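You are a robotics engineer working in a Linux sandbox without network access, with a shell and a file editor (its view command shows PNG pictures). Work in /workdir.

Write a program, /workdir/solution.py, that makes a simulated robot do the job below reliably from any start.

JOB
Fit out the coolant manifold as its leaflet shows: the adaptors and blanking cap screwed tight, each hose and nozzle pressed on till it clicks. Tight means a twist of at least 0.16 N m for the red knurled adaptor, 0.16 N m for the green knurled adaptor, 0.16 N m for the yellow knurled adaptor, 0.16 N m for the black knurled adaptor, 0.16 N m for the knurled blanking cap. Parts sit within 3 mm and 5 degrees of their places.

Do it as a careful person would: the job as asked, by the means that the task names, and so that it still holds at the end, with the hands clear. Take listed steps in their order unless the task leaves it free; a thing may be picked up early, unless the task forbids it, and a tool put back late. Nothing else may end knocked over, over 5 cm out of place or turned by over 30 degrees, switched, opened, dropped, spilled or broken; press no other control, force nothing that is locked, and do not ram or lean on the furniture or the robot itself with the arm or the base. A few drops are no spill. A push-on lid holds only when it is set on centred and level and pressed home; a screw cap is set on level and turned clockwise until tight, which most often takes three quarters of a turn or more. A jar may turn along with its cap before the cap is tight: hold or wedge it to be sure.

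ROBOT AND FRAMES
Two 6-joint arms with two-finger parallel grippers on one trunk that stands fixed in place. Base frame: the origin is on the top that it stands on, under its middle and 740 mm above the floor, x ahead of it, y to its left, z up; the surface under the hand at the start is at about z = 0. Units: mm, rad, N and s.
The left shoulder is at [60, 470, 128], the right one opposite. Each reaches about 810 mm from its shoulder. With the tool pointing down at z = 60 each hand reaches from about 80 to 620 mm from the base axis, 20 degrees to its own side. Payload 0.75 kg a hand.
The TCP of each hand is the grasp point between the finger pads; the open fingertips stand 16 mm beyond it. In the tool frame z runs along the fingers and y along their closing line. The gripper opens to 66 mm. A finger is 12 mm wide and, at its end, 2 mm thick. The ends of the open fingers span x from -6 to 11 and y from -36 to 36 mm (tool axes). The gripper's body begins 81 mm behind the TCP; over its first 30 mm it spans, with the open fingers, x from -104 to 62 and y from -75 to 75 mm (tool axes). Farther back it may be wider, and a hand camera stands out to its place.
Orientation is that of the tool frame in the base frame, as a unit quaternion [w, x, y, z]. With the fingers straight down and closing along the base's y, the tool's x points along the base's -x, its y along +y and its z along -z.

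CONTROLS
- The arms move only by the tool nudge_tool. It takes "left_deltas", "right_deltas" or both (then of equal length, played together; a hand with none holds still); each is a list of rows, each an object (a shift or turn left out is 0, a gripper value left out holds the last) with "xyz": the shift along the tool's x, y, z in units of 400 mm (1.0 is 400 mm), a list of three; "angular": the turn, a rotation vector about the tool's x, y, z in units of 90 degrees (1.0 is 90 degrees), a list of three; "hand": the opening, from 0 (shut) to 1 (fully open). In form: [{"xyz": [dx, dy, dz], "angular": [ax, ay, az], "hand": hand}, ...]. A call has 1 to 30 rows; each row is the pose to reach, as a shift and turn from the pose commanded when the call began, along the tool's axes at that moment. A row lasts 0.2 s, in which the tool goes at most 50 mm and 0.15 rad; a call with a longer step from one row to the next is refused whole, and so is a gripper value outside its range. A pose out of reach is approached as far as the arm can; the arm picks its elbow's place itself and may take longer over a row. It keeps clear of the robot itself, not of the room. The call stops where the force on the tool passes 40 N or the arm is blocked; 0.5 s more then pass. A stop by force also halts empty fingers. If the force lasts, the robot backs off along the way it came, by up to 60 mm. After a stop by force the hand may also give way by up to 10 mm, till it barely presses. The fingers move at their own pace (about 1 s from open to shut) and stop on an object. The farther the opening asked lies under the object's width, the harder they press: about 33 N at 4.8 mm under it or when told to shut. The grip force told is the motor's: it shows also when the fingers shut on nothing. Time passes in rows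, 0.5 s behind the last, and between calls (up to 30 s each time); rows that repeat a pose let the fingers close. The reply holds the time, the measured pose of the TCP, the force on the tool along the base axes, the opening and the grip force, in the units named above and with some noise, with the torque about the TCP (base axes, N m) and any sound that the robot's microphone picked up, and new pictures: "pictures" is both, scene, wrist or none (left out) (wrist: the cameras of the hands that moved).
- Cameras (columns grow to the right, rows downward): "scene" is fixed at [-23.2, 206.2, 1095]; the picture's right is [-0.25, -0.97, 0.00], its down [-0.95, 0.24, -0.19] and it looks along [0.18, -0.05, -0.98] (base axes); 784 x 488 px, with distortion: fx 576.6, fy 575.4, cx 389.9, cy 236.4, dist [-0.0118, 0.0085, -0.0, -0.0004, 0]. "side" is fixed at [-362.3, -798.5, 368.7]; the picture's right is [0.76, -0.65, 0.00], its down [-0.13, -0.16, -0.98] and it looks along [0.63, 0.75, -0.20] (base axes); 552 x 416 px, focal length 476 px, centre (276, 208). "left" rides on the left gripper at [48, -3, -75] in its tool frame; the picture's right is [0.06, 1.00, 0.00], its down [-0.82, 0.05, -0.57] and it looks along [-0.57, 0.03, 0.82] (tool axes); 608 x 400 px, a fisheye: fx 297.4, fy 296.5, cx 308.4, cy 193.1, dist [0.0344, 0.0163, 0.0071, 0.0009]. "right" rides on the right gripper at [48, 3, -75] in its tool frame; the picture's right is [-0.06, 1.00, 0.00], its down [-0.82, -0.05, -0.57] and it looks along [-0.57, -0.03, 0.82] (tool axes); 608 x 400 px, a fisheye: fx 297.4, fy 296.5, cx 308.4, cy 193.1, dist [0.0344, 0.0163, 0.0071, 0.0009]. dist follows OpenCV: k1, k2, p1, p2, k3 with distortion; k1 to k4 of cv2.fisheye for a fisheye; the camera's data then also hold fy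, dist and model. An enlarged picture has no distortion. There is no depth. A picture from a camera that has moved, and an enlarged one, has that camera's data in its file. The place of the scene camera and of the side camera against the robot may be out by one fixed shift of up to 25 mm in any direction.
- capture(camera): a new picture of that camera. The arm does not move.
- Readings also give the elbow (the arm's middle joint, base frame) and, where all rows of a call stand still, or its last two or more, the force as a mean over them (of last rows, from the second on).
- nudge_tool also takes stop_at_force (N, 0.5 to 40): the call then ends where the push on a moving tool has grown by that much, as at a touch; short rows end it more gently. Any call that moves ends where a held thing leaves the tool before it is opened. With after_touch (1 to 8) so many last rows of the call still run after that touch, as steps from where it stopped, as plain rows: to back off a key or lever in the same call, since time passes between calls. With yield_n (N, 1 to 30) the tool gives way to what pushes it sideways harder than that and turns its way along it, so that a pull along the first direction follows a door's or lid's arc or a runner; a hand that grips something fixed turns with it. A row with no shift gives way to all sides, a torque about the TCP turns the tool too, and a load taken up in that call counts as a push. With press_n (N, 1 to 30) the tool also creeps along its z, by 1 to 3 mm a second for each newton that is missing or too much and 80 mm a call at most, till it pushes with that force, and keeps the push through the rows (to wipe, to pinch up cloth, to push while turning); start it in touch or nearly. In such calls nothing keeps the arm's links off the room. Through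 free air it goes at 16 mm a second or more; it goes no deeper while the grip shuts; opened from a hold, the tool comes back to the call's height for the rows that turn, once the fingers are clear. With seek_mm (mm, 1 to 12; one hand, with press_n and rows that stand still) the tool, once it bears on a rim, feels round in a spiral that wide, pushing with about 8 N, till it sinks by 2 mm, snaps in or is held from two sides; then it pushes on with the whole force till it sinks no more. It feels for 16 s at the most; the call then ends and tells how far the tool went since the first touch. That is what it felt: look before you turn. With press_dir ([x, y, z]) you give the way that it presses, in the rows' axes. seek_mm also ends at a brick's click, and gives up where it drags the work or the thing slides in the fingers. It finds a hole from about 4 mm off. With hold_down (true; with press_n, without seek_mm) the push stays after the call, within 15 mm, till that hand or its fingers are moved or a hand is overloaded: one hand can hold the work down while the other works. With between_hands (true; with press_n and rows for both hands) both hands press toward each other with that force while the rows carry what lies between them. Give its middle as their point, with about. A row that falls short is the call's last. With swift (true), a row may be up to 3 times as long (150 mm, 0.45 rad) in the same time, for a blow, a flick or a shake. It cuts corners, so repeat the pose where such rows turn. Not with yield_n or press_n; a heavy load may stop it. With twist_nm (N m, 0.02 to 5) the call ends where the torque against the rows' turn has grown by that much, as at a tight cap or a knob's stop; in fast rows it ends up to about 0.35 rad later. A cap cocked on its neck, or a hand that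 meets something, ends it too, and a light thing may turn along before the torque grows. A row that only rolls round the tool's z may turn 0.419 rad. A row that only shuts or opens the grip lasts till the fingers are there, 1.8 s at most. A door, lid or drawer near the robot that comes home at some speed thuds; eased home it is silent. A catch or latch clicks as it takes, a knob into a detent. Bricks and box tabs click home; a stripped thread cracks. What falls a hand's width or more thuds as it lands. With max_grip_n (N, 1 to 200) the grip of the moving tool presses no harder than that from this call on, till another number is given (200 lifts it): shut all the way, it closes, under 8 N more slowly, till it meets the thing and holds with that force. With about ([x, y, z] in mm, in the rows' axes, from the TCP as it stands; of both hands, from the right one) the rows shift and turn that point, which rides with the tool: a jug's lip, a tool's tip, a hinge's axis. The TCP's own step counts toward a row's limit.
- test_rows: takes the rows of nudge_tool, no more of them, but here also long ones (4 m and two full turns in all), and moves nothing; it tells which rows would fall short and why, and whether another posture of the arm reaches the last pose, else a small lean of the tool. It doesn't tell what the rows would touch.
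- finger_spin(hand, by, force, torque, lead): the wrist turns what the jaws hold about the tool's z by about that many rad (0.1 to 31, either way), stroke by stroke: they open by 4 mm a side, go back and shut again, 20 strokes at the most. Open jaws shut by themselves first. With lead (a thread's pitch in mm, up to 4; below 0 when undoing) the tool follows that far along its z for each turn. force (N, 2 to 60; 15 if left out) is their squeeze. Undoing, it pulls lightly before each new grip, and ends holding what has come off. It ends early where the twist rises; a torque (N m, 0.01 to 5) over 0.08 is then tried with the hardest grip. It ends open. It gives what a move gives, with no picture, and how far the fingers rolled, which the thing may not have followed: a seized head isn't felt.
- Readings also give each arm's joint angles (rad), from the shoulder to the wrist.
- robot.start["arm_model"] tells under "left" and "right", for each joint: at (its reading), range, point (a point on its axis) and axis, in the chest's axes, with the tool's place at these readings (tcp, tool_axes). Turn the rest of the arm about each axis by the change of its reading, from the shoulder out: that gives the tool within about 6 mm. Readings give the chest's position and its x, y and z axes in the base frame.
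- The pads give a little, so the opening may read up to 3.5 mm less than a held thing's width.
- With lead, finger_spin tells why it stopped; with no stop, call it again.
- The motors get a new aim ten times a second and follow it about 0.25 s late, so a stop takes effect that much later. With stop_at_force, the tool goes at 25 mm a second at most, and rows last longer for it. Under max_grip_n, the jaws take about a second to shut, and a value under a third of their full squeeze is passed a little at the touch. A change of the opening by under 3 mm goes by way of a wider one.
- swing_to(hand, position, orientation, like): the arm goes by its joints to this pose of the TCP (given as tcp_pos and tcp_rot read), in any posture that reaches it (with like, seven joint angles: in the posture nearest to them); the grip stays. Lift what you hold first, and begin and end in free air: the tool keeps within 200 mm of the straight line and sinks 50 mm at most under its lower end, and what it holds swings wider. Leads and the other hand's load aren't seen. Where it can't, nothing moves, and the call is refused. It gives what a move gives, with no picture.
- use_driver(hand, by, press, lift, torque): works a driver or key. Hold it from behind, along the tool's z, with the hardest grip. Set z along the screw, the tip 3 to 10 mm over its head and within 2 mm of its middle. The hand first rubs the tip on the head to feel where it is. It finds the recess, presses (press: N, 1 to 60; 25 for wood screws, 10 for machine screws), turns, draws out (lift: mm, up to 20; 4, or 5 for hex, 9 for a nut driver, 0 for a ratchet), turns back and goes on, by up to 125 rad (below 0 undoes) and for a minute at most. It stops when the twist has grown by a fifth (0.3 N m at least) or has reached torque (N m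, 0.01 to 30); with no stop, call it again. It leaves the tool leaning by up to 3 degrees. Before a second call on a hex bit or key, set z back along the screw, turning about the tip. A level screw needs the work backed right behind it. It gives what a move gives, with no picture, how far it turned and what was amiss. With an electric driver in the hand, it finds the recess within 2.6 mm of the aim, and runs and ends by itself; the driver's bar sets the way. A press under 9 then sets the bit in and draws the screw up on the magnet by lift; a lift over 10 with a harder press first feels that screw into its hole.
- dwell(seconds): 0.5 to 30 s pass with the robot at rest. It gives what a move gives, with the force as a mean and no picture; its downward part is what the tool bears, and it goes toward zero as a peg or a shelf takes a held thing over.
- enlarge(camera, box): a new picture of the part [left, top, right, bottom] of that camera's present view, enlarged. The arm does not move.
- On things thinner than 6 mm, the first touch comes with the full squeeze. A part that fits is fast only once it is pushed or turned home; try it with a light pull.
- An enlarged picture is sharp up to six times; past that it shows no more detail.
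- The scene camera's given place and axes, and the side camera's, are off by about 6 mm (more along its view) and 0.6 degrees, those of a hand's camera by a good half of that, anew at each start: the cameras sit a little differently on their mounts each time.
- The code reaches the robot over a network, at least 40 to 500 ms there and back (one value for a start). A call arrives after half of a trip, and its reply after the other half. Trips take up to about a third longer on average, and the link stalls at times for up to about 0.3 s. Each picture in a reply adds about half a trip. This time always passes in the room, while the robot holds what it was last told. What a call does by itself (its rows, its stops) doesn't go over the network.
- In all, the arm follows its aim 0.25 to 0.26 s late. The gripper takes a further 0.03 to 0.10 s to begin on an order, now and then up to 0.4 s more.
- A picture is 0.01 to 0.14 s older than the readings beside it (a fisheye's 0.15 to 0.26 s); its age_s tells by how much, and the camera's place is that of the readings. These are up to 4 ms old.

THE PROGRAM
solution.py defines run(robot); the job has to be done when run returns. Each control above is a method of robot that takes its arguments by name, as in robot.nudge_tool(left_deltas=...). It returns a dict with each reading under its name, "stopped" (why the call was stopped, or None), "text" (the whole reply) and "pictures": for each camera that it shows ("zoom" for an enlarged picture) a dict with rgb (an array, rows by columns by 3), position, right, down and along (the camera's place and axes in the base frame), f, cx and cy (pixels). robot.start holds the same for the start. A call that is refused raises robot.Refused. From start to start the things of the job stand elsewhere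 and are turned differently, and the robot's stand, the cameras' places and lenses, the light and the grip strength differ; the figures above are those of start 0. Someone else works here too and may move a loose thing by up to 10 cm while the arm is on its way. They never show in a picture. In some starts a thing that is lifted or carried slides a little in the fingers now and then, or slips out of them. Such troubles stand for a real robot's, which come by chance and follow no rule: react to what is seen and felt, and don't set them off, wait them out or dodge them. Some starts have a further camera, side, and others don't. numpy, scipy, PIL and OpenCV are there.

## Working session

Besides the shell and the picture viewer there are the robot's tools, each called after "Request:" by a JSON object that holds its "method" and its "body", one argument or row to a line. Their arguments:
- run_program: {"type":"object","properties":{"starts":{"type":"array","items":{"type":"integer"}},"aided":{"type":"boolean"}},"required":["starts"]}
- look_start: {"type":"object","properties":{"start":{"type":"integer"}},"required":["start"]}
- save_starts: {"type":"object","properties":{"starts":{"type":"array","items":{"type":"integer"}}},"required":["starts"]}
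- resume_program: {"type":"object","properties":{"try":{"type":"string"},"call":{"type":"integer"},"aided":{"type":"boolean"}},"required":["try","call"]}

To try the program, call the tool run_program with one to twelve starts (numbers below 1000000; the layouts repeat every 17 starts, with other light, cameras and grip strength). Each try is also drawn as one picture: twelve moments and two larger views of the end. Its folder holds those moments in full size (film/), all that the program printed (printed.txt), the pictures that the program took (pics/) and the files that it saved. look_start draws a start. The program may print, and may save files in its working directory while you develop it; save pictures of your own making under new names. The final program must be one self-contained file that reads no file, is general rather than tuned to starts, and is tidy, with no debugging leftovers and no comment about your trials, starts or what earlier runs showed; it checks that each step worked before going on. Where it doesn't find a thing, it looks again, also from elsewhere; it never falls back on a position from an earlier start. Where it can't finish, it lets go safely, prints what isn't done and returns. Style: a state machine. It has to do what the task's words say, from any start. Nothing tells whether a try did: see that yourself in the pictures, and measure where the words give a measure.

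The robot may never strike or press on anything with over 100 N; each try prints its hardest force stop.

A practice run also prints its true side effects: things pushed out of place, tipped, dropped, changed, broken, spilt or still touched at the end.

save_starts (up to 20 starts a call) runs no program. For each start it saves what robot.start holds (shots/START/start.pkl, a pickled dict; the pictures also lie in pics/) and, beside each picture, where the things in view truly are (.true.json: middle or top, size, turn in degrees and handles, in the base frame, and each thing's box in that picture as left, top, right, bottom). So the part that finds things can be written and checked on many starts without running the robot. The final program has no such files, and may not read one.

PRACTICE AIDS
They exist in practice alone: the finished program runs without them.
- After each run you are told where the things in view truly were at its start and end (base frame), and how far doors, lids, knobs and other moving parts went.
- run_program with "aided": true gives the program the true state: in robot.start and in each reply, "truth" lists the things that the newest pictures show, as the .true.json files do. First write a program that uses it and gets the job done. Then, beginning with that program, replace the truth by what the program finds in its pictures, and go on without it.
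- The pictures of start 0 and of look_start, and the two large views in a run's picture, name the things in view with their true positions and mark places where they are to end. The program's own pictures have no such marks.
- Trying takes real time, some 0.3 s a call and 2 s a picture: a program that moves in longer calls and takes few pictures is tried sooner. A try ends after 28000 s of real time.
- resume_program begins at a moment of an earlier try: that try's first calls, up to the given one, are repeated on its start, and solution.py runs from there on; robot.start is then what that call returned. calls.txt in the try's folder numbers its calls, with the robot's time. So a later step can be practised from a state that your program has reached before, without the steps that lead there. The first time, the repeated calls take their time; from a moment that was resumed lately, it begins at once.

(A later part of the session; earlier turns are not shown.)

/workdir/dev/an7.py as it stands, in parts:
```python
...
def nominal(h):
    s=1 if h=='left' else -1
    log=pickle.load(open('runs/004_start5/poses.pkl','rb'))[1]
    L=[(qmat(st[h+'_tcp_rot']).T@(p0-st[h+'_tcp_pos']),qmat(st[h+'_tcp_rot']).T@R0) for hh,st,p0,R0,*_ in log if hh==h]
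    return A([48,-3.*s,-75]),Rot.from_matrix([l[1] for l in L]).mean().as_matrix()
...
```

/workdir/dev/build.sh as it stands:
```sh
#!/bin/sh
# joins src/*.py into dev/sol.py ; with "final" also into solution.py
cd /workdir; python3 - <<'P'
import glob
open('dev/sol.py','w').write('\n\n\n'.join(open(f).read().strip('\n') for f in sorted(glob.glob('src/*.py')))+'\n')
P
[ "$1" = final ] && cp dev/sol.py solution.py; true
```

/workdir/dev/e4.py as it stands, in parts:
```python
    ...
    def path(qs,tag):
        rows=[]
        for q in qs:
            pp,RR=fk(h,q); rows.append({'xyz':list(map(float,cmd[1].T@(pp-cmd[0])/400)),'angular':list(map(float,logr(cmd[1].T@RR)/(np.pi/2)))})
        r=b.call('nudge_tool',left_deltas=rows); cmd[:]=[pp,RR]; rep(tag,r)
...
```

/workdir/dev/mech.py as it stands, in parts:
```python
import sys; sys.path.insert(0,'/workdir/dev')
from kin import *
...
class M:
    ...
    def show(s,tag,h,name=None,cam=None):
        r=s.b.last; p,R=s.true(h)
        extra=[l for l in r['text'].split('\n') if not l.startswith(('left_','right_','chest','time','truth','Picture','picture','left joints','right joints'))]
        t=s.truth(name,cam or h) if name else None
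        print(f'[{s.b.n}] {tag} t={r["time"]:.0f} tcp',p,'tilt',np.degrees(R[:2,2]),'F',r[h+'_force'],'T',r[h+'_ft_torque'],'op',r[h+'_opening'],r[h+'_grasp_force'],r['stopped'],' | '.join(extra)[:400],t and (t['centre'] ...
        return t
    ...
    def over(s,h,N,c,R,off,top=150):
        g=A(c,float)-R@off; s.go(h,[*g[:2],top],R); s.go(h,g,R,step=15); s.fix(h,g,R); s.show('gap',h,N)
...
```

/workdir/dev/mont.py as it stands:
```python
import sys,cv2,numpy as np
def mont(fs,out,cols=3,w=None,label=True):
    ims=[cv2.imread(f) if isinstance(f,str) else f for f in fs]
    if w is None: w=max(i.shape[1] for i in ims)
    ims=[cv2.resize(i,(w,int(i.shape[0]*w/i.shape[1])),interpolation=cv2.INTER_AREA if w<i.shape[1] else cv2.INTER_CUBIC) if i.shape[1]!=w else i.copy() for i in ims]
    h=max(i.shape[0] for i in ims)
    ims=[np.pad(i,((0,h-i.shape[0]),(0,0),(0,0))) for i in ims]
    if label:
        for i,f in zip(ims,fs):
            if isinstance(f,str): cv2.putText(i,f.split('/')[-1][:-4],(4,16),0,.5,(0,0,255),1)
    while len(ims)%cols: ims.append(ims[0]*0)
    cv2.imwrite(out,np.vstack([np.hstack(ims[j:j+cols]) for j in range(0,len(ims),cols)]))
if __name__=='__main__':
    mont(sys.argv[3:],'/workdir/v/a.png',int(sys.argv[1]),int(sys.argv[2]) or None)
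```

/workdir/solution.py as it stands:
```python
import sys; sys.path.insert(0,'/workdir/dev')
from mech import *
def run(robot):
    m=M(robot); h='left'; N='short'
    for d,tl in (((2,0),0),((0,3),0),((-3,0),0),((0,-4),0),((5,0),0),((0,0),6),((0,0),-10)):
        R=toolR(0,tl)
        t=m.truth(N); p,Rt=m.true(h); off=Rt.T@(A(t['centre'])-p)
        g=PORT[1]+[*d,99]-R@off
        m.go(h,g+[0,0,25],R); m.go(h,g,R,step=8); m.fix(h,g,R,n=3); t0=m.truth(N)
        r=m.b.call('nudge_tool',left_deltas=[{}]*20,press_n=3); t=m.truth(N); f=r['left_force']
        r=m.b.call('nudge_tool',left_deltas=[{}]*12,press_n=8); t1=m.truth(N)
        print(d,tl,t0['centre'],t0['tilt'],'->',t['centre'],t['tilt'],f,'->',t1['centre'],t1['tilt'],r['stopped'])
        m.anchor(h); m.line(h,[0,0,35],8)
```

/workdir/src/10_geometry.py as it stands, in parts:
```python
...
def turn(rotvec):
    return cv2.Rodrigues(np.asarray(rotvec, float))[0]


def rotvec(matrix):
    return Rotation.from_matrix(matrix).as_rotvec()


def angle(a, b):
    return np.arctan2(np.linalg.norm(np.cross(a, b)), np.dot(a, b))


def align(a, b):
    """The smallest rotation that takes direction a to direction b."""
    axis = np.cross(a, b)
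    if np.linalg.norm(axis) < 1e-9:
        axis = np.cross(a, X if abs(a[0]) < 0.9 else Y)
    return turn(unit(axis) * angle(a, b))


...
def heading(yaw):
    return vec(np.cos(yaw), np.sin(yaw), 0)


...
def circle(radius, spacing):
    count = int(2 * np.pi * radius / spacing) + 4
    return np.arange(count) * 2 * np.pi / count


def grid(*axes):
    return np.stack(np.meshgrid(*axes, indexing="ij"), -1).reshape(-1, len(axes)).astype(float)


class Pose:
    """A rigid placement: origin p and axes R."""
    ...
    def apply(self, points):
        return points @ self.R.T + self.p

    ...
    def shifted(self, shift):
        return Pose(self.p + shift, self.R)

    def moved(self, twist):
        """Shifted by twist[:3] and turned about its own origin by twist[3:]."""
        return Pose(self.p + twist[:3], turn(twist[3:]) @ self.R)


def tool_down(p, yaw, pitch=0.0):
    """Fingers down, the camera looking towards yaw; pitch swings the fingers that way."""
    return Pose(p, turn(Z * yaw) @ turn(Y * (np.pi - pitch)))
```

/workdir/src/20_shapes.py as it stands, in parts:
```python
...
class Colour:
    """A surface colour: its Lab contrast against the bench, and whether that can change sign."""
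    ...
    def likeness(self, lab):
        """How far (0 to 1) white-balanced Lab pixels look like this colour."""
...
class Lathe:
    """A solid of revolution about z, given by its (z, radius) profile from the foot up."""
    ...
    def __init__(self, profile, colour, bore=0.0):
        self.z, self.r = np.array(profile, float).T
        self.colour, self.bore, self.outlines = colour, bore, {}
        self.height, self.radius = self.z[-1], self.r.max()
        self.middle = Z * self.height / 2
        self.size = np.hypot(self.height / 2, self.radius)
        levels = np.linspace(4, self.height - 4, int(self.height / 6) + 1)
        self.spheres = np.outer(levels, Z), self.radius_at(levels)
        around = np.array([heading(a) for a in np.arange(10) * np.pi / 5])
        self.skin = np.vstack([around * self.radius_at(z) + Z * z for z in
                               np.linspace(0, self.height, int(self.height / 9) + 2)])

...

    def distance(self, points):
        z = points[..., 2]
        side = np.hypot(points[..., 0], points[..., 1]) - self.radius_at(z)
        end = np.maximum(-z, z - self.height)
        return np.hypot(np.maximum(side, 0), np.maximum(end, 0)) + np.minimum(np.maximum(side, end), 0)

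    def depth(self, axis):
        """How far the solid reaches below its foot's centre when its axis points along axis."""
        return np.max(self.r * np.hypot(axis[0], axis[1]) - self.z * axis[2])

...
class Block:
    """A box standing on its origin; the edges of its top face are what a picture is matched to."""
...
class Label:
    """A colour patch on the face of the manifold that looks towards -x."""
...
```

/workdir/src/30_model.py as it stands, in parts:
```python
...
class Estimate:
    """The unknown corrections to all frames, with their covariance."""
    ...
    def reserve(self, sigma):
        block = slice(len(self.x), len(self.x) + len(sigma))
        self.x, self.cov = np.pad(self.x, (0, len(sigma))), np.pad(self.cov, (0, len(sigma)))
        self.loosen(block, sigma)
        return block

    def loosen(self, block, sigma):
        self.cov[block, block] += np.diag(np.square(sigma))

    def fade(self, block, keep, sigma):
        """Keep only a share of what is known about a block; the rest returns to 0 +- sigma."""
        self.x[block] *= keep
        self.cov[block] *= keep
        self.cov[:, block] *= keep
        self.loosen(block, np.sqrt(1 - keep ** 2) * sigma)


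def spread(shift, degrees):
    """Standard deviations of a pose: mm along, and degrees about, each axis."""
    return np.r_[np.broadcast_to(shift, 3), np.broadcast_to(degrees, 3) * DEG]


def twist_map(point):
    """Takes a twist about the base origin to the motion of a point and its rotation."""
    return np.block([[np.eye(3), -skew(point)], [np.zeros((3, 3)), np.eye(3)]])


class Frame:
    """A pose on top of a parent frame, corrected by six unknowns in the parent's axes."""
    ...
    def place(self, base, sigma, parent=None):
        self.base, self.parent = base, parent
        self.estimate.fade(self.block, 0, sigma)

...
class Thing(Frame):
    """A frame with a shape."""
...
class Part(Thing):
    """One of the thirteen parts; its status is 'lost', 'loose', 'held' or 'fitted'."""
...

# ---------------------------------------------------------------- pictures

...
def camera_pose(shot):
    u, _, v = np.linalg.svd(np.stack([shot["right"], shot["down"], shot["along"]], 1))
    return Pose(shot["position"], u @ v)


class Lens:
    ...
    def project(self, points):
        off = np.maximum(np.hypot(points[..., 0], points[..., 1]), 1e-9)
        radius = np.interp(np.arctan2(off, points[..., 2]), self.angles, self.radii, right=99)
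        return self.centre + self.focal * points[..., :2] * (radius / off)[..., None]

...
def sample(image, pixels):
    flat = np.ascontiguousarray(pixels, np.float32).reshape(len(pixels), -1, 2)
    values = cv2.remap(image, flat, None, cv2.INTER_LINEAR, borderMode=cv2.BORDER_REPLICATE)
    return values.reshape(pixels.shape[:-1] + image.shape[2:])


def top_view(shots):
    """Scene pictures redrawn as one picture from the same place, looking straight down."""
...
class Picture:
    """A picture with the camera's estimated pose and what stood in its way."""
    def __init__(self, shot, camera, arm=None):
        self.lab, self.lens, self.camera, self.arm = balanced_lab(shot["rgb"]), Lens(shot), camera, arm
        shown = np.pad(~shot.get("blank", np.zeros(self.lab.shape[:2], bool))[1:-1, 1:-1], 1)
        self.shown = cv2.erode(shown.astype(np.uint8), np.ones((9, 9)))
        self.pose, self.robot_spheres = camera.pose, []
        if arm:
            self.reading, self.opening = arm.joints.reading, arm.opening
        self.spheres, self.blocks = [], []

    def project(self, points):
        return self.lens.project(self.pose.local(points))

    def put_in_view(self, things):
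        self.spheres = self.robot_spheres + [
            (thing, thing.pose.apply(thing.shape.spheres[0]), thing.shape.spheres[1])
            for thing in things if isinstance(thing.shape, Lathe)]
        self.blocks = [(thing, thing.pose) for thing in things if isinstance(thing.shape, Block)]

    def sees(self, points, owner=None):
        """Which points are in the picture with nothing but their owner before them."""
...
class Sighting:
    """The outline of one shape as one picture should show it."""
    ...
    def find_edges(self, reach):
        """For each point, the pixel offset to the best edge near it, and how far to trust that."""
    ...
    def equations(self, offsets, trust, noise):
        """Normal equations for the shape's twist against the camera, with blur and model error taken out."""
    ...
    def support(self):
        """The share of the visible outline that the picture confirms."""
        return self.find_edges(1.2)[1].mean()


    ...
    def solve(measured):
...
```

```bash
cd /workdir; cat > src/40_arm.py <<'E'
# ---------------------------------------------------------------- the arms

UPPER_ARM, FOREARM, HAND_LENGTH, ELBOW_BEND = 305.9, 300.0, 200.0, 0.196
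JOINT_LOW = vec(-3.05, -1.81, 0.04, -3.05, 0.3, -3.05)
JOINT_HIGH = vec(3.05, 1.22, 3.1, 3.05, 2.19, 3.05)
FULL_OPENING = 66.0

# A finger's cross-sections along the tool's z: its extent in x, and in y beyond half the opening.
FINGER_Z = vec(-81, -50, -15, 0, 16)
FINGER_X = vec(-32, -27, -12, -7, -1.5), vec(34, 30, 16, 12, 7.6)
FINGER_Y = vec(8, 5.6, 2.5, 1.2, 0), vec(38, 32, 16, 9, 2)


def finger_section(z):
    return [np.interp(z, FINGER_Z, side) for side in FINGER_X + FINGER_Y]


def inside_fingers(points, opening):
    x, y, z = points[..., 0], abs(points[..., 1]) - opening / 2, points[..., 2]
    back, front, inner, outer = finger_section(z)
    return (z < 18.5) & (x > back - 2) & (x < front + 2) & (y > inner - 1.5) & (y < outer + 2)


def hand_spheres(opening):
    """The fingers as bare points and the gripper's body and cameras as spheres, in the tool frame."""
    rows = []
    for z in (16, 11, 6, 0, -7, -15, -23, -32, -41, -50, -65):
        back, front, inner, outer = finger_section(z)
        rows += [(x, side * (opening / 2 + y), z, 0) for side in (-1, 1) for y in (inner, outer)
                 for x in np.linspace(back, front, 3 if z > -20 else 5)]
    rows += [(x, y, -94, 14) for x in (-20, 0, 20) for y in np.linspace(-62, 62, 7)]
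    rows += [(50, y, z, 15) for y in (-12, 12) for z in (-79, -100)]
    rows += [(x, y, z, 17) for x in (-88, -65, -42) for y in (-12, 12) for z in (-110, -135)]
    rows += [(0, 0, z, 42) for z in (-125, -160, -200)]
    rows = np.array(rows, float)
    return rows[:, :3], rows[:, 3]


class Joints:
    """An arm's kinematics; as a frame, the tool's pose from the joint readings and their unknown offsets."""

    def __init__(self, estimate, shoulder):
        self.estimate, self.shoulder, self.reading = estimate, shoulder, None
        self.block = estimate.reserve(vec(1.5, 1.5, 1.5, 2.5, 2.5, 2.5) * DEG)

    @property
    def offsets(self):
        return self.estimate.x[self.block]

    @property
    def pose(self):
        return self.forward(self.reading + self.offsets)

    def chain(self, q):
        """The six joint axes, a point on each, and the tool's pose."""
        waist = turn(Z * q[0])
        elbow = self.shoulder + waist @ turn(Y * (q[1] + ELBOW_BEND))[:, 2] * UPPER_ARM
        forearm = waist @ turn(Y * (q[1] + q[2]))
        wrist = elbow + forearm[:, 2] * FOREARM
        hand = forearm @ turn(Z * q[3]) @ turn(Y * q[4])
        axes = np.array([Z, waist[:, 1], waist[:, 1], forearm[:, 2], hand[:, 1], hand[:, 2]])
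        points = np.array([self.shoulder, self.shoulder, elbow, wrist, wrist, wrist])
        return axes, points, Pose(wrist + hand[:, 2] * HAND_LENGTH, hand @ turn(Z * q[5]))

    def forward(self, q):
        return self.chain(q)[2]

    def inverse(self, pose):
        """Joint angles for a pose; out of reach, those of the stretched arm."""
        w = pose.p - pose.axis * HAND_LENGTH - self.shoulder
        waist = np.arctan2(w[1], w[0])
        elbow = np.arccos(np.clip((w @ w - UPPER_ARM ** 2 - FOREARM ** 2) / (2 * UPPER_ARM * FOREARM), -1, 1))
        lift = (np.arctan2(np.hypot(w[0], w[1]), w[2])
                - np.arctan2(FOREARM * np.sin(elbow), UPPER_ARM + FOREARM * np.cos(elbow)))
        m = (turn(Z * waist) @ turn(Y * (lift + elbow))).T @ pose.R
        return vec(waist, lift - ELBOW_BEND, elbow + ELBOW_BEND, np.arctan2(m[1, 2], m[0, 2]),
                   np.arccos(np.clip(m[2, 2], -1, 1)), np.arctan2(m[2, 1], -m[2, 0]))

    def jacobian(self):
        axes, points, _ = self.chain(self.reading + self.offsets)
        jacobian = np.zeros((6, len(self.estimate.x)))
        jacobian[:, self.block] = np.vstack([np.cross(points, axes).T, axes.T])
        return jacobian

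    def link_spheres(self, q):
        _, points, _ = self.chain(q)
        steps = np.linspace(0, 1, 7)[:, None]
        return (np.vstack([points[k] + steps * (points[k + 1] - points[k]) for k in (1, 2)]),
                np.repeat([55.0, 40.0], len(steps)))


class Arm:
    """One arm: what it reads, what it was last told, and the frames that ride on it."""
    FLEX = spread(0.7, 0.15)

    def __init__(self, robot, estimate, name):
        self.robot, self.estimate, self.name = robot, estimate, name
        self.side = 1 if name == "left" else -1
        self.joints = Joints(estimate, vec(60, 470 * self.side, 128.2))
        self.read(robot.start)
        self.tool = Frame(estimate, Pose(np.zeros(3)), self.FLEX, self.joints)
        mount = self.joints.pose.inverse() @ camera_pose(robot.start["pictures"][name])
        self.mount = Pose(vec(48, -3 * self.side, -75), mount.R)
        self.camera = Frame(estimate, self.mount, spread(4, 0.35), self.tool)
        self.fingers = Thing(estimate, OpenFingers, Pose(np.zeros(3)), spread(0.3, 0.1), self.tool)
        self.last_seen = self.joints.reading

    def read(self, reply):
        w, *xyz = reply[self.name + "_tcp_rot"]
        pose = Pose(reply[self.name + "_tcp_pos"], Rotation.from_quat(xyz + [w]).as_matrix())
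        self.joints.reading = self.joints.inverse(pose)
        self.opening = reply[self.name + "_opening"]

    def picture(self, shot):
        self.joints.reading = self.joints.inverse(camera_pose(shot) @ self.mount.inverse())
        return Picture(shot, self.camera, self)

    def recall(self, picture):
        """Take up the posture of a picture; the farther from the last, the less is known of the flex."""
        self.joints.reading = picture.reading
        change = np.linalg.norm(picture.reading - self.last_seen)
        self.estimate.fade(self.tool.block, 0.95 * np.exp(-change / 0.4), self.FLEX)
        self.last_seen = picture.reading

    def spheres(self):
        centres, radii = self.joints.link_spheres(self.joints.reading + self.joints.offsets)
        hand, hand_radii = hand_spheres(self.opening)
        return self, np.vstack([centres, self.tool.pose.apply(hand)]), np.r_[radii, hand_radii + 12]
E
cat > src/50_bench.py <<'E'
# ---------------------------------------------------------------- finding things

WORK_AREA = vec(30, -400), vec(600, 440)
ON_BENCH = spread((200, 200, 0), (0, 0, 10))


def template_peaks(picture, feature, height, template, count=1, near_y=None):
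    """Where a template, turned a little either way, best fits a feature image of the top view."""
    xs, ys = np.arange(40, 660, 2.0), np.arange(-540, 480, 2.0)
    plan = sample(feature, picture.project(grid(xs, ys, [height]).reshape(len(xs), len(ys), 3)))
    local = grid(np.arange(-150, 151, 2), np.arange(-250, 251, 2), [0])
    yaws, scores = np.arange(-20, 21, 2) * DEG, []
    for yaw in yaws:
        inside, around = (mask.reshape(151, -1).astype(np.float32) for mask in template(local @ turn(Z * yaw)))
        scores.append(cv2.filter2D(plan, -1, inside / inside.sum() - around / around.sum(),
                                   borderType=cv2.BORDER_CONSTANT))
    scores, poses = np.array(scores), []
    if near_y is not None:
        scores[:, :, abs(ys - near_y) > 200] = 0
    for _ in range(count):
        k, i, j = np.unravel_index(scores.argmax(), scores.shape)
        if scores[k, i, j] > 0.25:
            poses.append(Pose(vec(xs[i], ys[j], 0), turn(Z * yaws[k])))
        scores[:, :, abs(ys - ys[j]) < 110] = 0
    return poses


def block_template(block):
    def template(points):
        distance = block.distance(points + block.middle)
        return distance < 0, (distance > 2) & (distance < 12)
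    return template


def ports_template(points):
    nearest = np.clip(np.round(points[:, 1] / PORT_PITCH), -2, 2) * PORT_PITCH
    distance = np.hypot(points[:, 0], points[:, 1] - nearest)
    return distance < 8, (distance > 12) & (distance < 18)


def leaflet_template(points):
    x, y = points[:, 0], abs(points[:, 1])
    return (x > 0) & (x < 24) & (y < 210), (x > -20) & (x < 24) & (y < 235) & ((x < 0) | (y > 215))


class Match:
    """A pose for a shape, refined against several pictures, and how well they bear it out."""

    def __init__(self, part, pose, pictures, sigma):
        shape, start, correction = part.shape, pose.apply(part.shape.middle), np.zeros(6)
        centred = Pose(start, pose.R)
        for reach in (3, 2, 2, 1.5, 1.2):
            h, b = np.diag(sigma ** -2), -correction / sigma ** 2
            for seen in sightings(part, pose, pictures):
                about = twist_map(-seen.middle)
                h_twist, b_twist = seen.equations(*seen.find_edges(reach), 0.6 * reach)
                h, b = h + about.T @ h_twist @ about, b + about.T @ b_twist
            correction += np.linalg.solve(h, b)
            pose = centred.moved(correction) @ Pose(-shape.middle)
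        self.part, self.pose = part, pose
        seen = sightings(part, pose, pictures)
        weights = np.array([min(s.scale, 1.5) * len(s.points) for s in seen])
        self.views = sum(len(s.points) / s.whole for s in seen)
        self.support = weights @ [s.support() for s in seen] / weights.sum() if seen else 0.0
        self.evidence = (self.support - 0.4) * np.mean([s.whole for s in seen]) ** 0.3 if seen else -1.0

    def overlaps(self, other):
        a, b = (thing.pose.apply(shape.spheres[0]) for thing, shape in
                ((self, self.part.shape), (other, other.part.shape if isinstance(other, Match) else other.shape)))
        return np.linalg.norm(a[:, None] - b, axis=-1).min() < 12


def sightings(part, pose, pictures):
    return [seen for seen in (Sighting(picture, part.shape, pose, part) for picture in pictures) if seen]


def scan(part, pose, pictures, shifts):
    """The best of these shifts over the bench for a pose, with its score."""
    total, weights = np.zeros(len(shifts)), 0.3
    for seen in sightings(part, pose, pictures):
        pixels = seen.picture.project(seen.middle + shifts) - seen.picture.project(seen.middle)
        weight = min(seen.scale, 1.5) * len(seen.points) / seen.whole
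        total, weights = total + weight * seen.scores(pixels, max(1.5, 1.5 * seen.scale)), weights + weight
    return total.max() / weights, pose.shifted(shifts[total.argmax()])


class Bench:
    """Everything on the bench, as the pictures have shown it."""

    def __init__(self, robot):
        self.estimate = Estimate()
        self.arms = [Arm(robot, self.estimate, name) for name in ("left", "right")]
        self.scene_camera = None
        self.manifold, self.ports, self.boards, self.wheel_board = None, [], [], None
        self.fixtures = [self.fixed(Lathe([(0, 55), (50, 55), (51, 36), (400, 36)], Colour((0, 0, 1)))
                                    , vec(0, 0, 0))]
        self.marks = []
        self.parts = {name: Part(self.estimate, name, level)
                      for _, stack in LEAFLET for level, name in enumerate(stack)}

    def fixed(self, shape, place, parent=None, axes=np.eye(3)):
        return Thing(self.estimate, shape, Pose(place, axes), np.zeros(6), parent)

    def known_parts(self):
        return [part for part in self.parts.values() if part.status != "lost"]

    def things(self):
        return self.fixtures + self.marks + self.known_parts()

    def scene_picture(self, shots):
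        view = top_view(shots)
        if self.scene_camera is None:
            self.scene_camera = Frame(self.estimate, camera_pose(view), spread(18, 0.6))
        picture = Picture(view, self.scene_camera)
        picture.robot_spheres = [arm.spheres() for arm in self.arms]
        return picture

    def absorb(self, picture, extra=()):
        """Fit the model to a picture, old or new."""
        for thing in self.boards + [part for part in self.parts.values() if part.status == "loose"]:
            self.estimate.loosen(thing.block, spread((0.15, 0.15, 0), 0))
        arm = picture.arm
        if arm:
            reading = arm.joints.reading
            arm.recall(picture)
        absorb(self.estimate, picture, self.things() + list(extra))
        if arm:
            arm.joints.reading = reading

    def find_fixtures(self, picture):
        """The manifold, the boards and the leaflets, from the top view; False if there is no manifold."""
        lab = picture.lab
        found = template_peaks(picture, BRASS.likeness(lab), 44, ports_template)
        if not found:
            return False
        self.manifold = Thing(self.estimate, MANIFOLD, found[0], ON_BENCH)
        for k, (colour, _) in enumerate(LEAFLET):
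            y = (2 - k) * PORT_PITCH
            self.ports.append(Thing(self.estimate, PORT, Pose(vec(0, y, MANIFOLD.height)),
                                    spread((0.1, 0.1, 0), 0), self.manifold))
            if colour:
                self.marks.append(self.fixed(Label(colour), vec(-20.5, y, 17), self.manifold))
        self.boards = [Thing(self.estimate, BOARD, pose, ON_BENCH) for pose in
                       template_peaks(picture, BEIGE.likeness(lab), 12, block_template(BOARD), count=2)]
        self.fixtures += [self.manifold] + self.ports + self.boards
        for pose in template_peaks(picture, BROWN.likeness(lab), 12, block_template(WHEEL_BOARD)):
            self.wheel_board = Thing(self.estimate, WHEEL_BOARD, pose, ON_BENCH)
            self.fixtures.append(self.wheel_board)
        lean = turn(Y * 26 * DEG)
        for pose in template_peaks(picture, PAPER.likeness(lab), 2, leaflet_template, near_y=found[0].p[1]):
            face = found[0].inverse() @ pose @ Pose(np.zeros(3), lean) @ Pose(vec(40, 0, 0))
            self.fixtures.append(self.fixed(Block(40, 215, 300), face.p, self.manifold, face.R))
        return True

    def floor(self, point):
        """The height of what a part at this point would stand on."""
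        on_board = any(board.shape.distance(board.pose.local(vec(*point[:2], 6))) < 0 for board in self.boards)
        return BOARD.height if on_board else 0.0

    def spots(self, colour, pictures):
        """Places on the bench where the pictures show this colour, the clearest first."""
        xs, ys = (np.arange(low, high, 3.0) for low, high in zip(*WORK_AREA))
        points = grid(xs, ys, [0])
        points[:, 2] = 12
        total, weights = 0, 0.2
        for picture in pictures:
            if picture.plan is None:
                near = picture.lens.focal[0] / np.linalg.norm(points - picture.pose.p, axis=1)
                picture.plan = np.minimum(near, 1.2) ** 2 * picture.sees(points)
            pixels = picture.project(points).reshape(len(xs), len(ys), 2)
            total = total + picture.plan * sample(colour.likeness(picture.lab), pixels).ravel()
            weights = weights + picture.plan
        free = np.linalg.norm(abs(points[:, :2]) - vec(60, 470), axis=1) > 125
        for thing in self.fixtures:
            if thing not in self.boards:
                free &= thing.shape.distance(thing.pose.local(points)) > 3
        presence = cv2.GaussianBlur((free * total / weights).reshape(len(xs), len(ys)), (0, 0), 1.5).ravel()
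        spots = []
        while presence.max() > 0.2 and len(spots) < 12:
            spots.append(points[presence.argmax()])
            presence[np.linalg.norm(points - spots[-1], axis=1) < 24] = 0
        return spots

    def resting(self, shape, spot, axis):
        """The pose in which a shape with this axis lies with its middle over a spot."""
        foot = spot - axis * shape.height / 2
        return Pose(vec(*foot[:2], self.floor(spot) + shape.depth(axis)), align(Z, axis))

    def match(self, part, spot, pictures, toppled):
        """The best pose of a part near a spot: upright, or else leaning, lying or upside down."""
        shape, steps = part.shape, np.arange(-12, 13, 2.0)
        if not toppled:
            poses = [Pose(vec(*spot[:2], z)) for z in {self.floor(spot + 14 * heading(a)) for a in range(6)}]
            poses = [scan(part, pose, pictures, grid(steps, steps, [0]))[1] for pose in poses]
            return max((Match(part, pose, pictures, spread((6, 6, 1), 1)) for pose in poses),
                       key=lambda match: match.evidence)
        slants = [(25, 8), (90, 24 if shape.height > 55 else 12)]
        slants += [(108, 12)] * ("nozzle" in part.name) + [(179, 1)] * (shape.height < 40)
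        tried = []
        for slant, count in slants:
            for yaw in np.arange(count) * 2 * np.pi / count:
                axis = heading(yaw) * np.sin(slant * DEG) + Z * np.cos(slant * DEG)
                shifts = grid(steps * max(1.0, shape.height / 40), steps, [0]) @ turn(Z * yaw).T
                tried.append(scan(part, self.resting(shape, spot, axis), pictures[:4], shifts))
        tried.sort(key=lambda entry: -entry[0])
        return max((Match(part, pose, pictures, spread((6, 6, 4), 12)) for _, pose in tried[:4]),
                   key=lambda match: match.evidence)

    def best_views(self, spot, pictures):
        probe = spot + grid([-8, 8], [-8, 8], [0, 10])
        worth = [picture.sees(probe).mean() * min(picture.lens.focal[0] / np.linalg.norm(spot - picture.pose.p), 1.4)
                 for picture in pictures]
        return [pictures[k] for k in np.argsort(worth)[::-1][:7] if worth[k] > 0.15]

    def cap_spots(self, part, pictures):
        """The cap is as grey as the bench, so its round outline is looked for all over."""
        steps, found = np.arange(-24, 25, 2.0), []
        for spot in grid(*(np.arange(low + 24, high, 48) for low, high in zip(*WORK_AREA)), [12]):
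            views = self.best_views(spot, pictures)[:4]
            for z in {self.floor(spot + 24 * heading(a)) for a in range(6)}:
                found.append(scan(part, Pose(vec(*spot[:2], z)), views, grid(steps, steps, [0])))
        spots = [vec(*pose.p[:2], 12) for _, pose in sorted(found, key=lambda entry: -entry[0])]
        taken = [thing for thing in self.things() if hasattr(thing.shape, "distance") and thing not in self.boards]
        return [spot for spot in spots
                if all(thing.shape.distance(thing.pose.local(spot)) > 6 for thing in taken)][:6]

    def find_parts(self, pictures, colours=None):
        """Look for the lost parts in pictures whose poses are known."""
        for colour in colours or (RED, GREEN, ORANGE, YELLOW, BLUE, BLACK, WHITE, SILVER):
            lost = [part for part in self.parts.values() if part.status == "lost" and part.shape.colour is colour]
            if not lost:
                continue
            for picture in pictures:
                picture.put_in_view(self.things())
            spots = self.cap_spots(lost[0], pictures) if colour is SILVER else self.spots(colour, pictures)
            options = {part: [] for part in lost}
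            for toppled in (False, True):
                for spot in spots:
                    views = self.best_views(spot, pictures)
                    for part in lost:
                        options[part].append(self.match(part, spot, views, toppled))
                chosen = self.assign(options)
                sure = [match for match in chosen if match.support > 0.8]
                if len(sure) == len(lost):
                    break
                spots = [spot for spot in spots
                         if all(match.part.shape.distance(match.pose.local(spot)) > 10 for match in sure)]
                spots = spots[:2 * (len(lost) - len(sure)) + 1]
            for match in chosen:
                self.set_down(match.part, match.pose, 200)
                match.part.match = match

    def assign(self, options):
        """The set of matches, one to a part at most and none in another's place, with the most evidence."""
        shortlists = []
        for matches in options.values():
            fair = [match for match in matches if match.support > 0.5 and match.views > 0.6
                    and not any(match.overlaps(other) for other in self.known_parts())]
            shortlists.append(sorted(fair, key=lambda match: -match.evidence)[:5] + [None])
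        sets = [[match for match in choice if match] for choice in itertools.product(*shortlists)]
        sets.sort(key=lambda chosen: -sum(match.evidence for match in chosen))
        return next(chosen for chosen in sets
                    if not any(a.overlaps(b) for a, b in itertools.combinations(chosen, 2)))

    def set_down(self, part, pose, doubt):
        """Enter a part as loose on the bench; one that is nearly upright stands flat."""
        part.status, part.carrier = "loose", None
        floors = [z for z in (0, BOARD.height) if abs(pose.p[2] - z) < 3]
        if angle(pose.axis, Z) < 7 * DEG and floors:
            foot = pose.apply(part.shape.middle)
            part.place(Pose(vec(*foot[:2], floors[0])), spread((doubt, doubt, 0.2), (0.2, 0.2, 0)))
        else:
            part.place(pose, spread((doubt, doubt, 3), 6))
E
sed -i 's/        self.pose, self.robot_spheres = camera.pose, \[\]/        self.pose, self.robot_spheres, self.plan = camera.pose, [], None/' src/30_model.py
cat > dev/off.py <<'E'
import sys,glob,pickle,time; sys.path.insert(0,'/workdir/dev')
from sol import *
from mont import mont
np.set_printoptions(precision=1,suppress=True,linewidth=170)
def tname(n): return n.replace('knurled ','')
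def draw(pic,things,zoom=1,path=None):
    im=(cv2.cvtColor(pic.lab,cv2.COLOR_LAB2BGR)*255).clip(0,255).astype(np.uint8); im=cv2.resize(im,None,fx=zoom,fy=zoom,interpolation=cv2.INTER_CUBIC)
    pic.put_in_view(things)
    for t in things:
        if t.parent is not None and pic.arm and t.parent is pic.arm.tool: pose=pic.pose@pic.camera.local.inverse()@t.local
        else: pose=t.pose
        s=Sighting(pic,t.shape,pose,t)
        if s:
            for u,w in zip(s.pixels,s.find_edges(1.2)[1]): cv2.circle(im,tuple(np.round(((u+.5)*zoom-.5)*16).astype(int)),12,(255,0,255) if w<.5 else (255,255,0),-1,cv2.LINE_AA,4)
    if path: cv2.imwrite(path,im)
    return im
class Fake: pass
def load(s):
    st,rec=pickle.load(open(glob.glob(f'/workdir/runs/00[89]_start{s}')[0]+'/rec.pkl','rb'))
    r=Fake(); r.start=st; truth={}
    for t in st['truth']+[t for _,_,rep in rec for t in rep.get('truth',[])]: truth[tname(t['name'])]=t
    return r,rec,truth
def report(b,truth,tag=''):
    out=[]
    for n,p in b.parts.items():
        if p.status=='lost': out.append(f'{n}:LOST'); continue
        t=truth[n]; e=p.middle-t['centre']; ti=angle(p.pose.axis,Z)/DEG
        bad=np.linalg.norm(e)>2.5 or abs(ti-t['tilt'])>5
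        if bad or p.match.support<.7: out.append(f'{n}:{"BAD" if bad else ""}{e}t{ti:.0f}/{t["tilt"]} s{p.match.support:.2f} v{p.match.views:.1f}')
    E=np.array([p.middle-truth[p.name]['centre'] for p in b.known_parts()])
    print(tag,'med',np.median(E,0),'mad',np.median(abs(E-np.median(E,0)),0),'; '.join(out),flush=True)
def survey(s,log=False):
    r,rec,truth=load(s); b=Bench(r); t0=time.time()
    for a in b.arms: a.joints.reading=a.joints.inverse(tool_down(vec(270,450*a.side,300),0))
    top=b.scene_picture([c for k,c,_ in rec if k in('scene','tile')])
    b.find_fixtures(top); b.absorb(top)
    b.find_parts([top],(RED,GREEN,ORANGE)); b.absorb(top)
    if log: report(b,truth,'scene %.0f'%(time.time()-t0))
    pics=[top]
    for k,c,rep in rec:
        if k in('left','right'):
            a=b.arms[k=='right']; a.read(rep); p=a.picture(c); b.absorb(p,[a.fingers]); pics.append(p)
    def again():
        b.estimate.cov*=4
        for p in pics: b.absorb(p,[p.arm.fingers] if p.arm else [])
    again()
    if log: report(b,truth,'calib %.0f'%(time.time()-t0))
    for p in b.parts.values(): p.status='lost'
    top.plan=None
    b.find_parts(pics)
    if log: report(b,truth,'found %.0f'%(time.time()-t0))
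    again()
    report(b,truth,f'{s} man {b.manifold.pose.p[:2]} {rotvec(b.manifold.pose.R)[2]/DEG:.1f} fx{len(b.fixtures)} %.0fs'%(time.time()-t0))
    return b,pics,truth
if __name__=='__main__':
    for s in map(int,sys.argv[1:]):
        b,pics,truth=survey(s,len(sys.argv)==2)
        if len(sys.argv)==2:
            draw(pics[0],b.things(),1,'/workdir/v/top.png')
            mont([draw(p,b.things()+[p.arm.fingers],1.3) for p in pics[1:][1::2]],'/workdir/v/a.png',2)
            for a in b.arms: print(a.joints.offsets/DEG,b.estimate.x[a.camera.block]/spread(1,1))
E
dev/build.sh; python3 dev/off.py 22
```

```text
Traceback (most recent call last):
  File "/workdir/dev/off.py", line 57, in <module>
    b,pics,truth=survey(s,len(sys.argv)==2)
                 ~~~~~~^^^^^^^^^^^^^^^^^^^^
  File "/workdir/dev/off.py", line 37, in survey
    b.find_parts([top],(RED,GREEN,ORANGE)); b.absorb(top)
    ~~~~~~~~~~~~^^^^^^^^^^^^^^^^^^^^^^^^^^
  File "/workdir/dev/sol.py", line 1022, in find_parts
    spots = self.cap_spots(lost[0], pictures) if colour is SILVER else self.spots(colour, pictures)
                                                                       ~~~~~~~~~~^^^^^^^^^^^^^^^^^^
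  File "/workdir/dev/sol.py", line 956, in spots
    picture.plan = np.minimum(near, 1.2) ** 2 * picture.sees(points)
                                                ~~~~~~~~~~~~^^^^^^^^
  File "/workdir/dev/sol.py", line 516, in sees
    free = sample(self.shown, self.project(points)[:, None])[:, 0] > 0
           ~~~~~~^^^^^^^^^^^^^^^^^^^^^^^^^^^^^^^^^^^^^^^^^^^
  File "/workdir/dev/sol.py", line 473, in sample
    values = cv2.remap(image, flat, None, cv2.INTER_LINEAR, borderMode=cv2.BORDER_REPLICATE)
cv2.error: OpenCV(4.12.0) /io/opencv/modules/imgproc/src/imgwarp.cpp:1713: error: (-215:Assertion failed) dst.cols < SHRT_MAX && dst.rows < SHRT_MAX && src.cols < SHRT_MAX && src.rows < SHRT_MAX in function 'remap'
```

```bash
cd /workdir; python3 - <<'E'
s=open('src/30_model.py').read()
s=s.replace('''        free = sample(self.shown, self.project(points)[:, None])[:, 0] > 0
''','''        column, row = np.clip(self.project(points), 0, np.array(self.shown.shape[::-1]) - 1).astype(int).T
        free = self.shown[row, column] > 0
''')
open('src/30_model.py','w').write(s)
E
dev/build.sh; wc -l dev/sol.py; python3 dev/off.py 22
```

```text
1061 dev/sol.pyTraceback (most recent call last):
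  File "/workdir/dev/off.py", line 57, in <module>
    b,pics,truth=survey(s,len(sys.argv)==2)
                 ~~~~~~^^^^^^^^^^^^^^^^^^^^
  File "/workdir/dev/off.py", line 37, in survey
    b.find_parts([top],(RED,GREEN,ORANGE)); b.absorb(top)
    ~~~~~~~~~~~~^^^^^^^^^^^^^^^^^^^^^^^^^^
  File "/workdir/dev/sol.py", line 1029, in find_parts
    options[part].append(self.match(part, spot, views, toppled))
                         ~~~~~~~~~~^^^^^^^^^^^^^^^^^^^^^^^^^^^^
  File "/workdir/dev/sol.py", line 986, in match
    slants += [(108, 12)] * ("nozzle" in part.name) + [(179, 1)] * (shape.height < 40)
                                                      ~~~~~~~~~~~^~~~~~~~~~~~~~~~~~~~~
TypeError: can't multiply sequence by non-int of type 'numpy.bool'
```

```bash
cd /workdir; wc -l src/*; sed -i 's/self.height, self.radius = self.z\[-1\], self.r.max()/self.height, self.radius = float(self.z[-1]), float(self.r.max())/' src/20_shapes.py; dev/build.sh; python3 dev/off.py 22
```

```text
  107 src/10_geometry.py
  230 src/20_shapes.py
  315 src/30_model.py
  128 src/40_arm.py
  273 src/50_bench.py
 1053 total
scene 3 med [-4.4  4.4 -0.5] mad [0.3 0.9 0.1] red adaptor:BAD[-4.9  4.4 -0.7]t169/0 s0.97 v1.0; longest hose:LOST; cone nozzle:BAD[-4.4  3.5 -0. ]t0/0 s0.89 v1.0; green adaptor:BAD[-4.1  6.5 -0.5]t0/0 s0.81 v1.0; medium hose:LOST; needle nozzle:LOST; blanking cap:LOST; yellow adaptor:LOST; short hose:LOST; flare nozzle:LOST; black adaptor:LOST; long hose:LOST; stub nozzle:LOST
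calib 6 med [-3.9  1.4 -0.3] mad [1.8 1.  0.4] red adaptor:BAD[ -3.9   1.4 -10.4]t170/0 s0.97 v1.0; longest hose:LOST; cone nozzle:BAD[-5.8  0.4  0.2]t0/0 s0.89 v1.0; green adaptor:BAD[-2.1  4.1 -0.3]t0/0 s0.81 v1.0; medium hose:LOST; needle nozzle:LOST; blanking cap:LOST; yellow adaptor:LOST; short hose:LOST; flare nozzle:LOST; black adaptor:LOST; long hose:LOST; stub nozzle:LOST
found 32 med [-3.6  1.8  0. ] mad [0.8 1.3 0.3] red adaptor:BAD[-4.9  2.1 -0.5]t0/0 s0.73 v7.0; longest hose:BAD[-5.8  0.4 -0.1]t0/0 s0.90 v6.8; cone nozzle:BAD[-5.8 -0.7  0. ]t0/0 s0.84 v5.3; green adaptor:BAD[-1.1  3.8 -0.5]t0/0 s0.76 v5.4; medium hose:BAD[-4.2 -0.2  0.3]t0/0 s0.76 v5.7; needle nozzle:BAD[-3.3  1.   0. ]t0/0 s0.61 v6.8; blanking cap:BAD[-3.4  2.8  0. ]t0/0 s0.79 v6.0; yellow adaptor:BAD[-2.8  0.4 -0.5]t0/0 s0.76 v6.0; short hose:BAD[-3.6  2.  -0.5]t0/0 s0.79 v7.0; flare nozzle:BAD[-3.6 -0.2  0. ]t0/0 s0.73 v6.8; black adaptor:BAD[-3.2  2.2 -0.5]t0/0 s0.85 v6.7; long hose:BAD[-4.3  1.8  0.1]t0/0 s0.84 v7.0; stub nozzle:BAD[314.6 522.9   1. ]t0/113 s0.62 v2.2
22 man [331.1  71.2] -0.4 fx11 33s med [-3.3  1.7  0. ] mad [0.7 1.2 0.3] red adaptor:BAD[-4.8  1.7 -0. ]t0/0 s0.73 v7.0; longest hose:BAD[-5.1 -0.2  0.2]t0/0 s0.90 v6.8; cone nozzle:BAD[-5.3 -1.1  0.1]t0/0 s0.84 v5.3; green adaptor:BAD[-1.7  3.8 -0.4]t0/0 s0.76 v5.4; medium hose:BAD[-3.1  0.2  0.1]t0/0 s0.76 v5.7; needle nozzle:BAD[-3.3  1.4 -0.6]t0/0 s0.61 v6.8; blanking cap:BAD[-3.3  2.9 -0.3]t0/0 s0.79 v6.0; short hose:BAD[-3.7  2.4  0.2]t0/0 s0.79 v7.0; flare nozzle:BAD[-2.8  0.8  0. ]t0/0 s0.73 v6.8; black adaptor:BAD[-3.3  2.3 -0.4]t0/0 s0.85 v6.7; long hose:BAD[-4.   2.   0.5]t0/0 s0.84 v7.0; stub nozzle:BAD[315.1 522.5   1. ]t0/113 s0.62 v2.2
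[ 1.3 -1.1  1.  -3.5  0.3  4.1] [ 0.1 -0.7 -0.7  0.2  0.  -0.4]
[ 1.1  0.2 -0.1 -1.5  0.3  5.1] [ 1.7 -0.1 -3.6  0.4 -0.2 -0.1]
```

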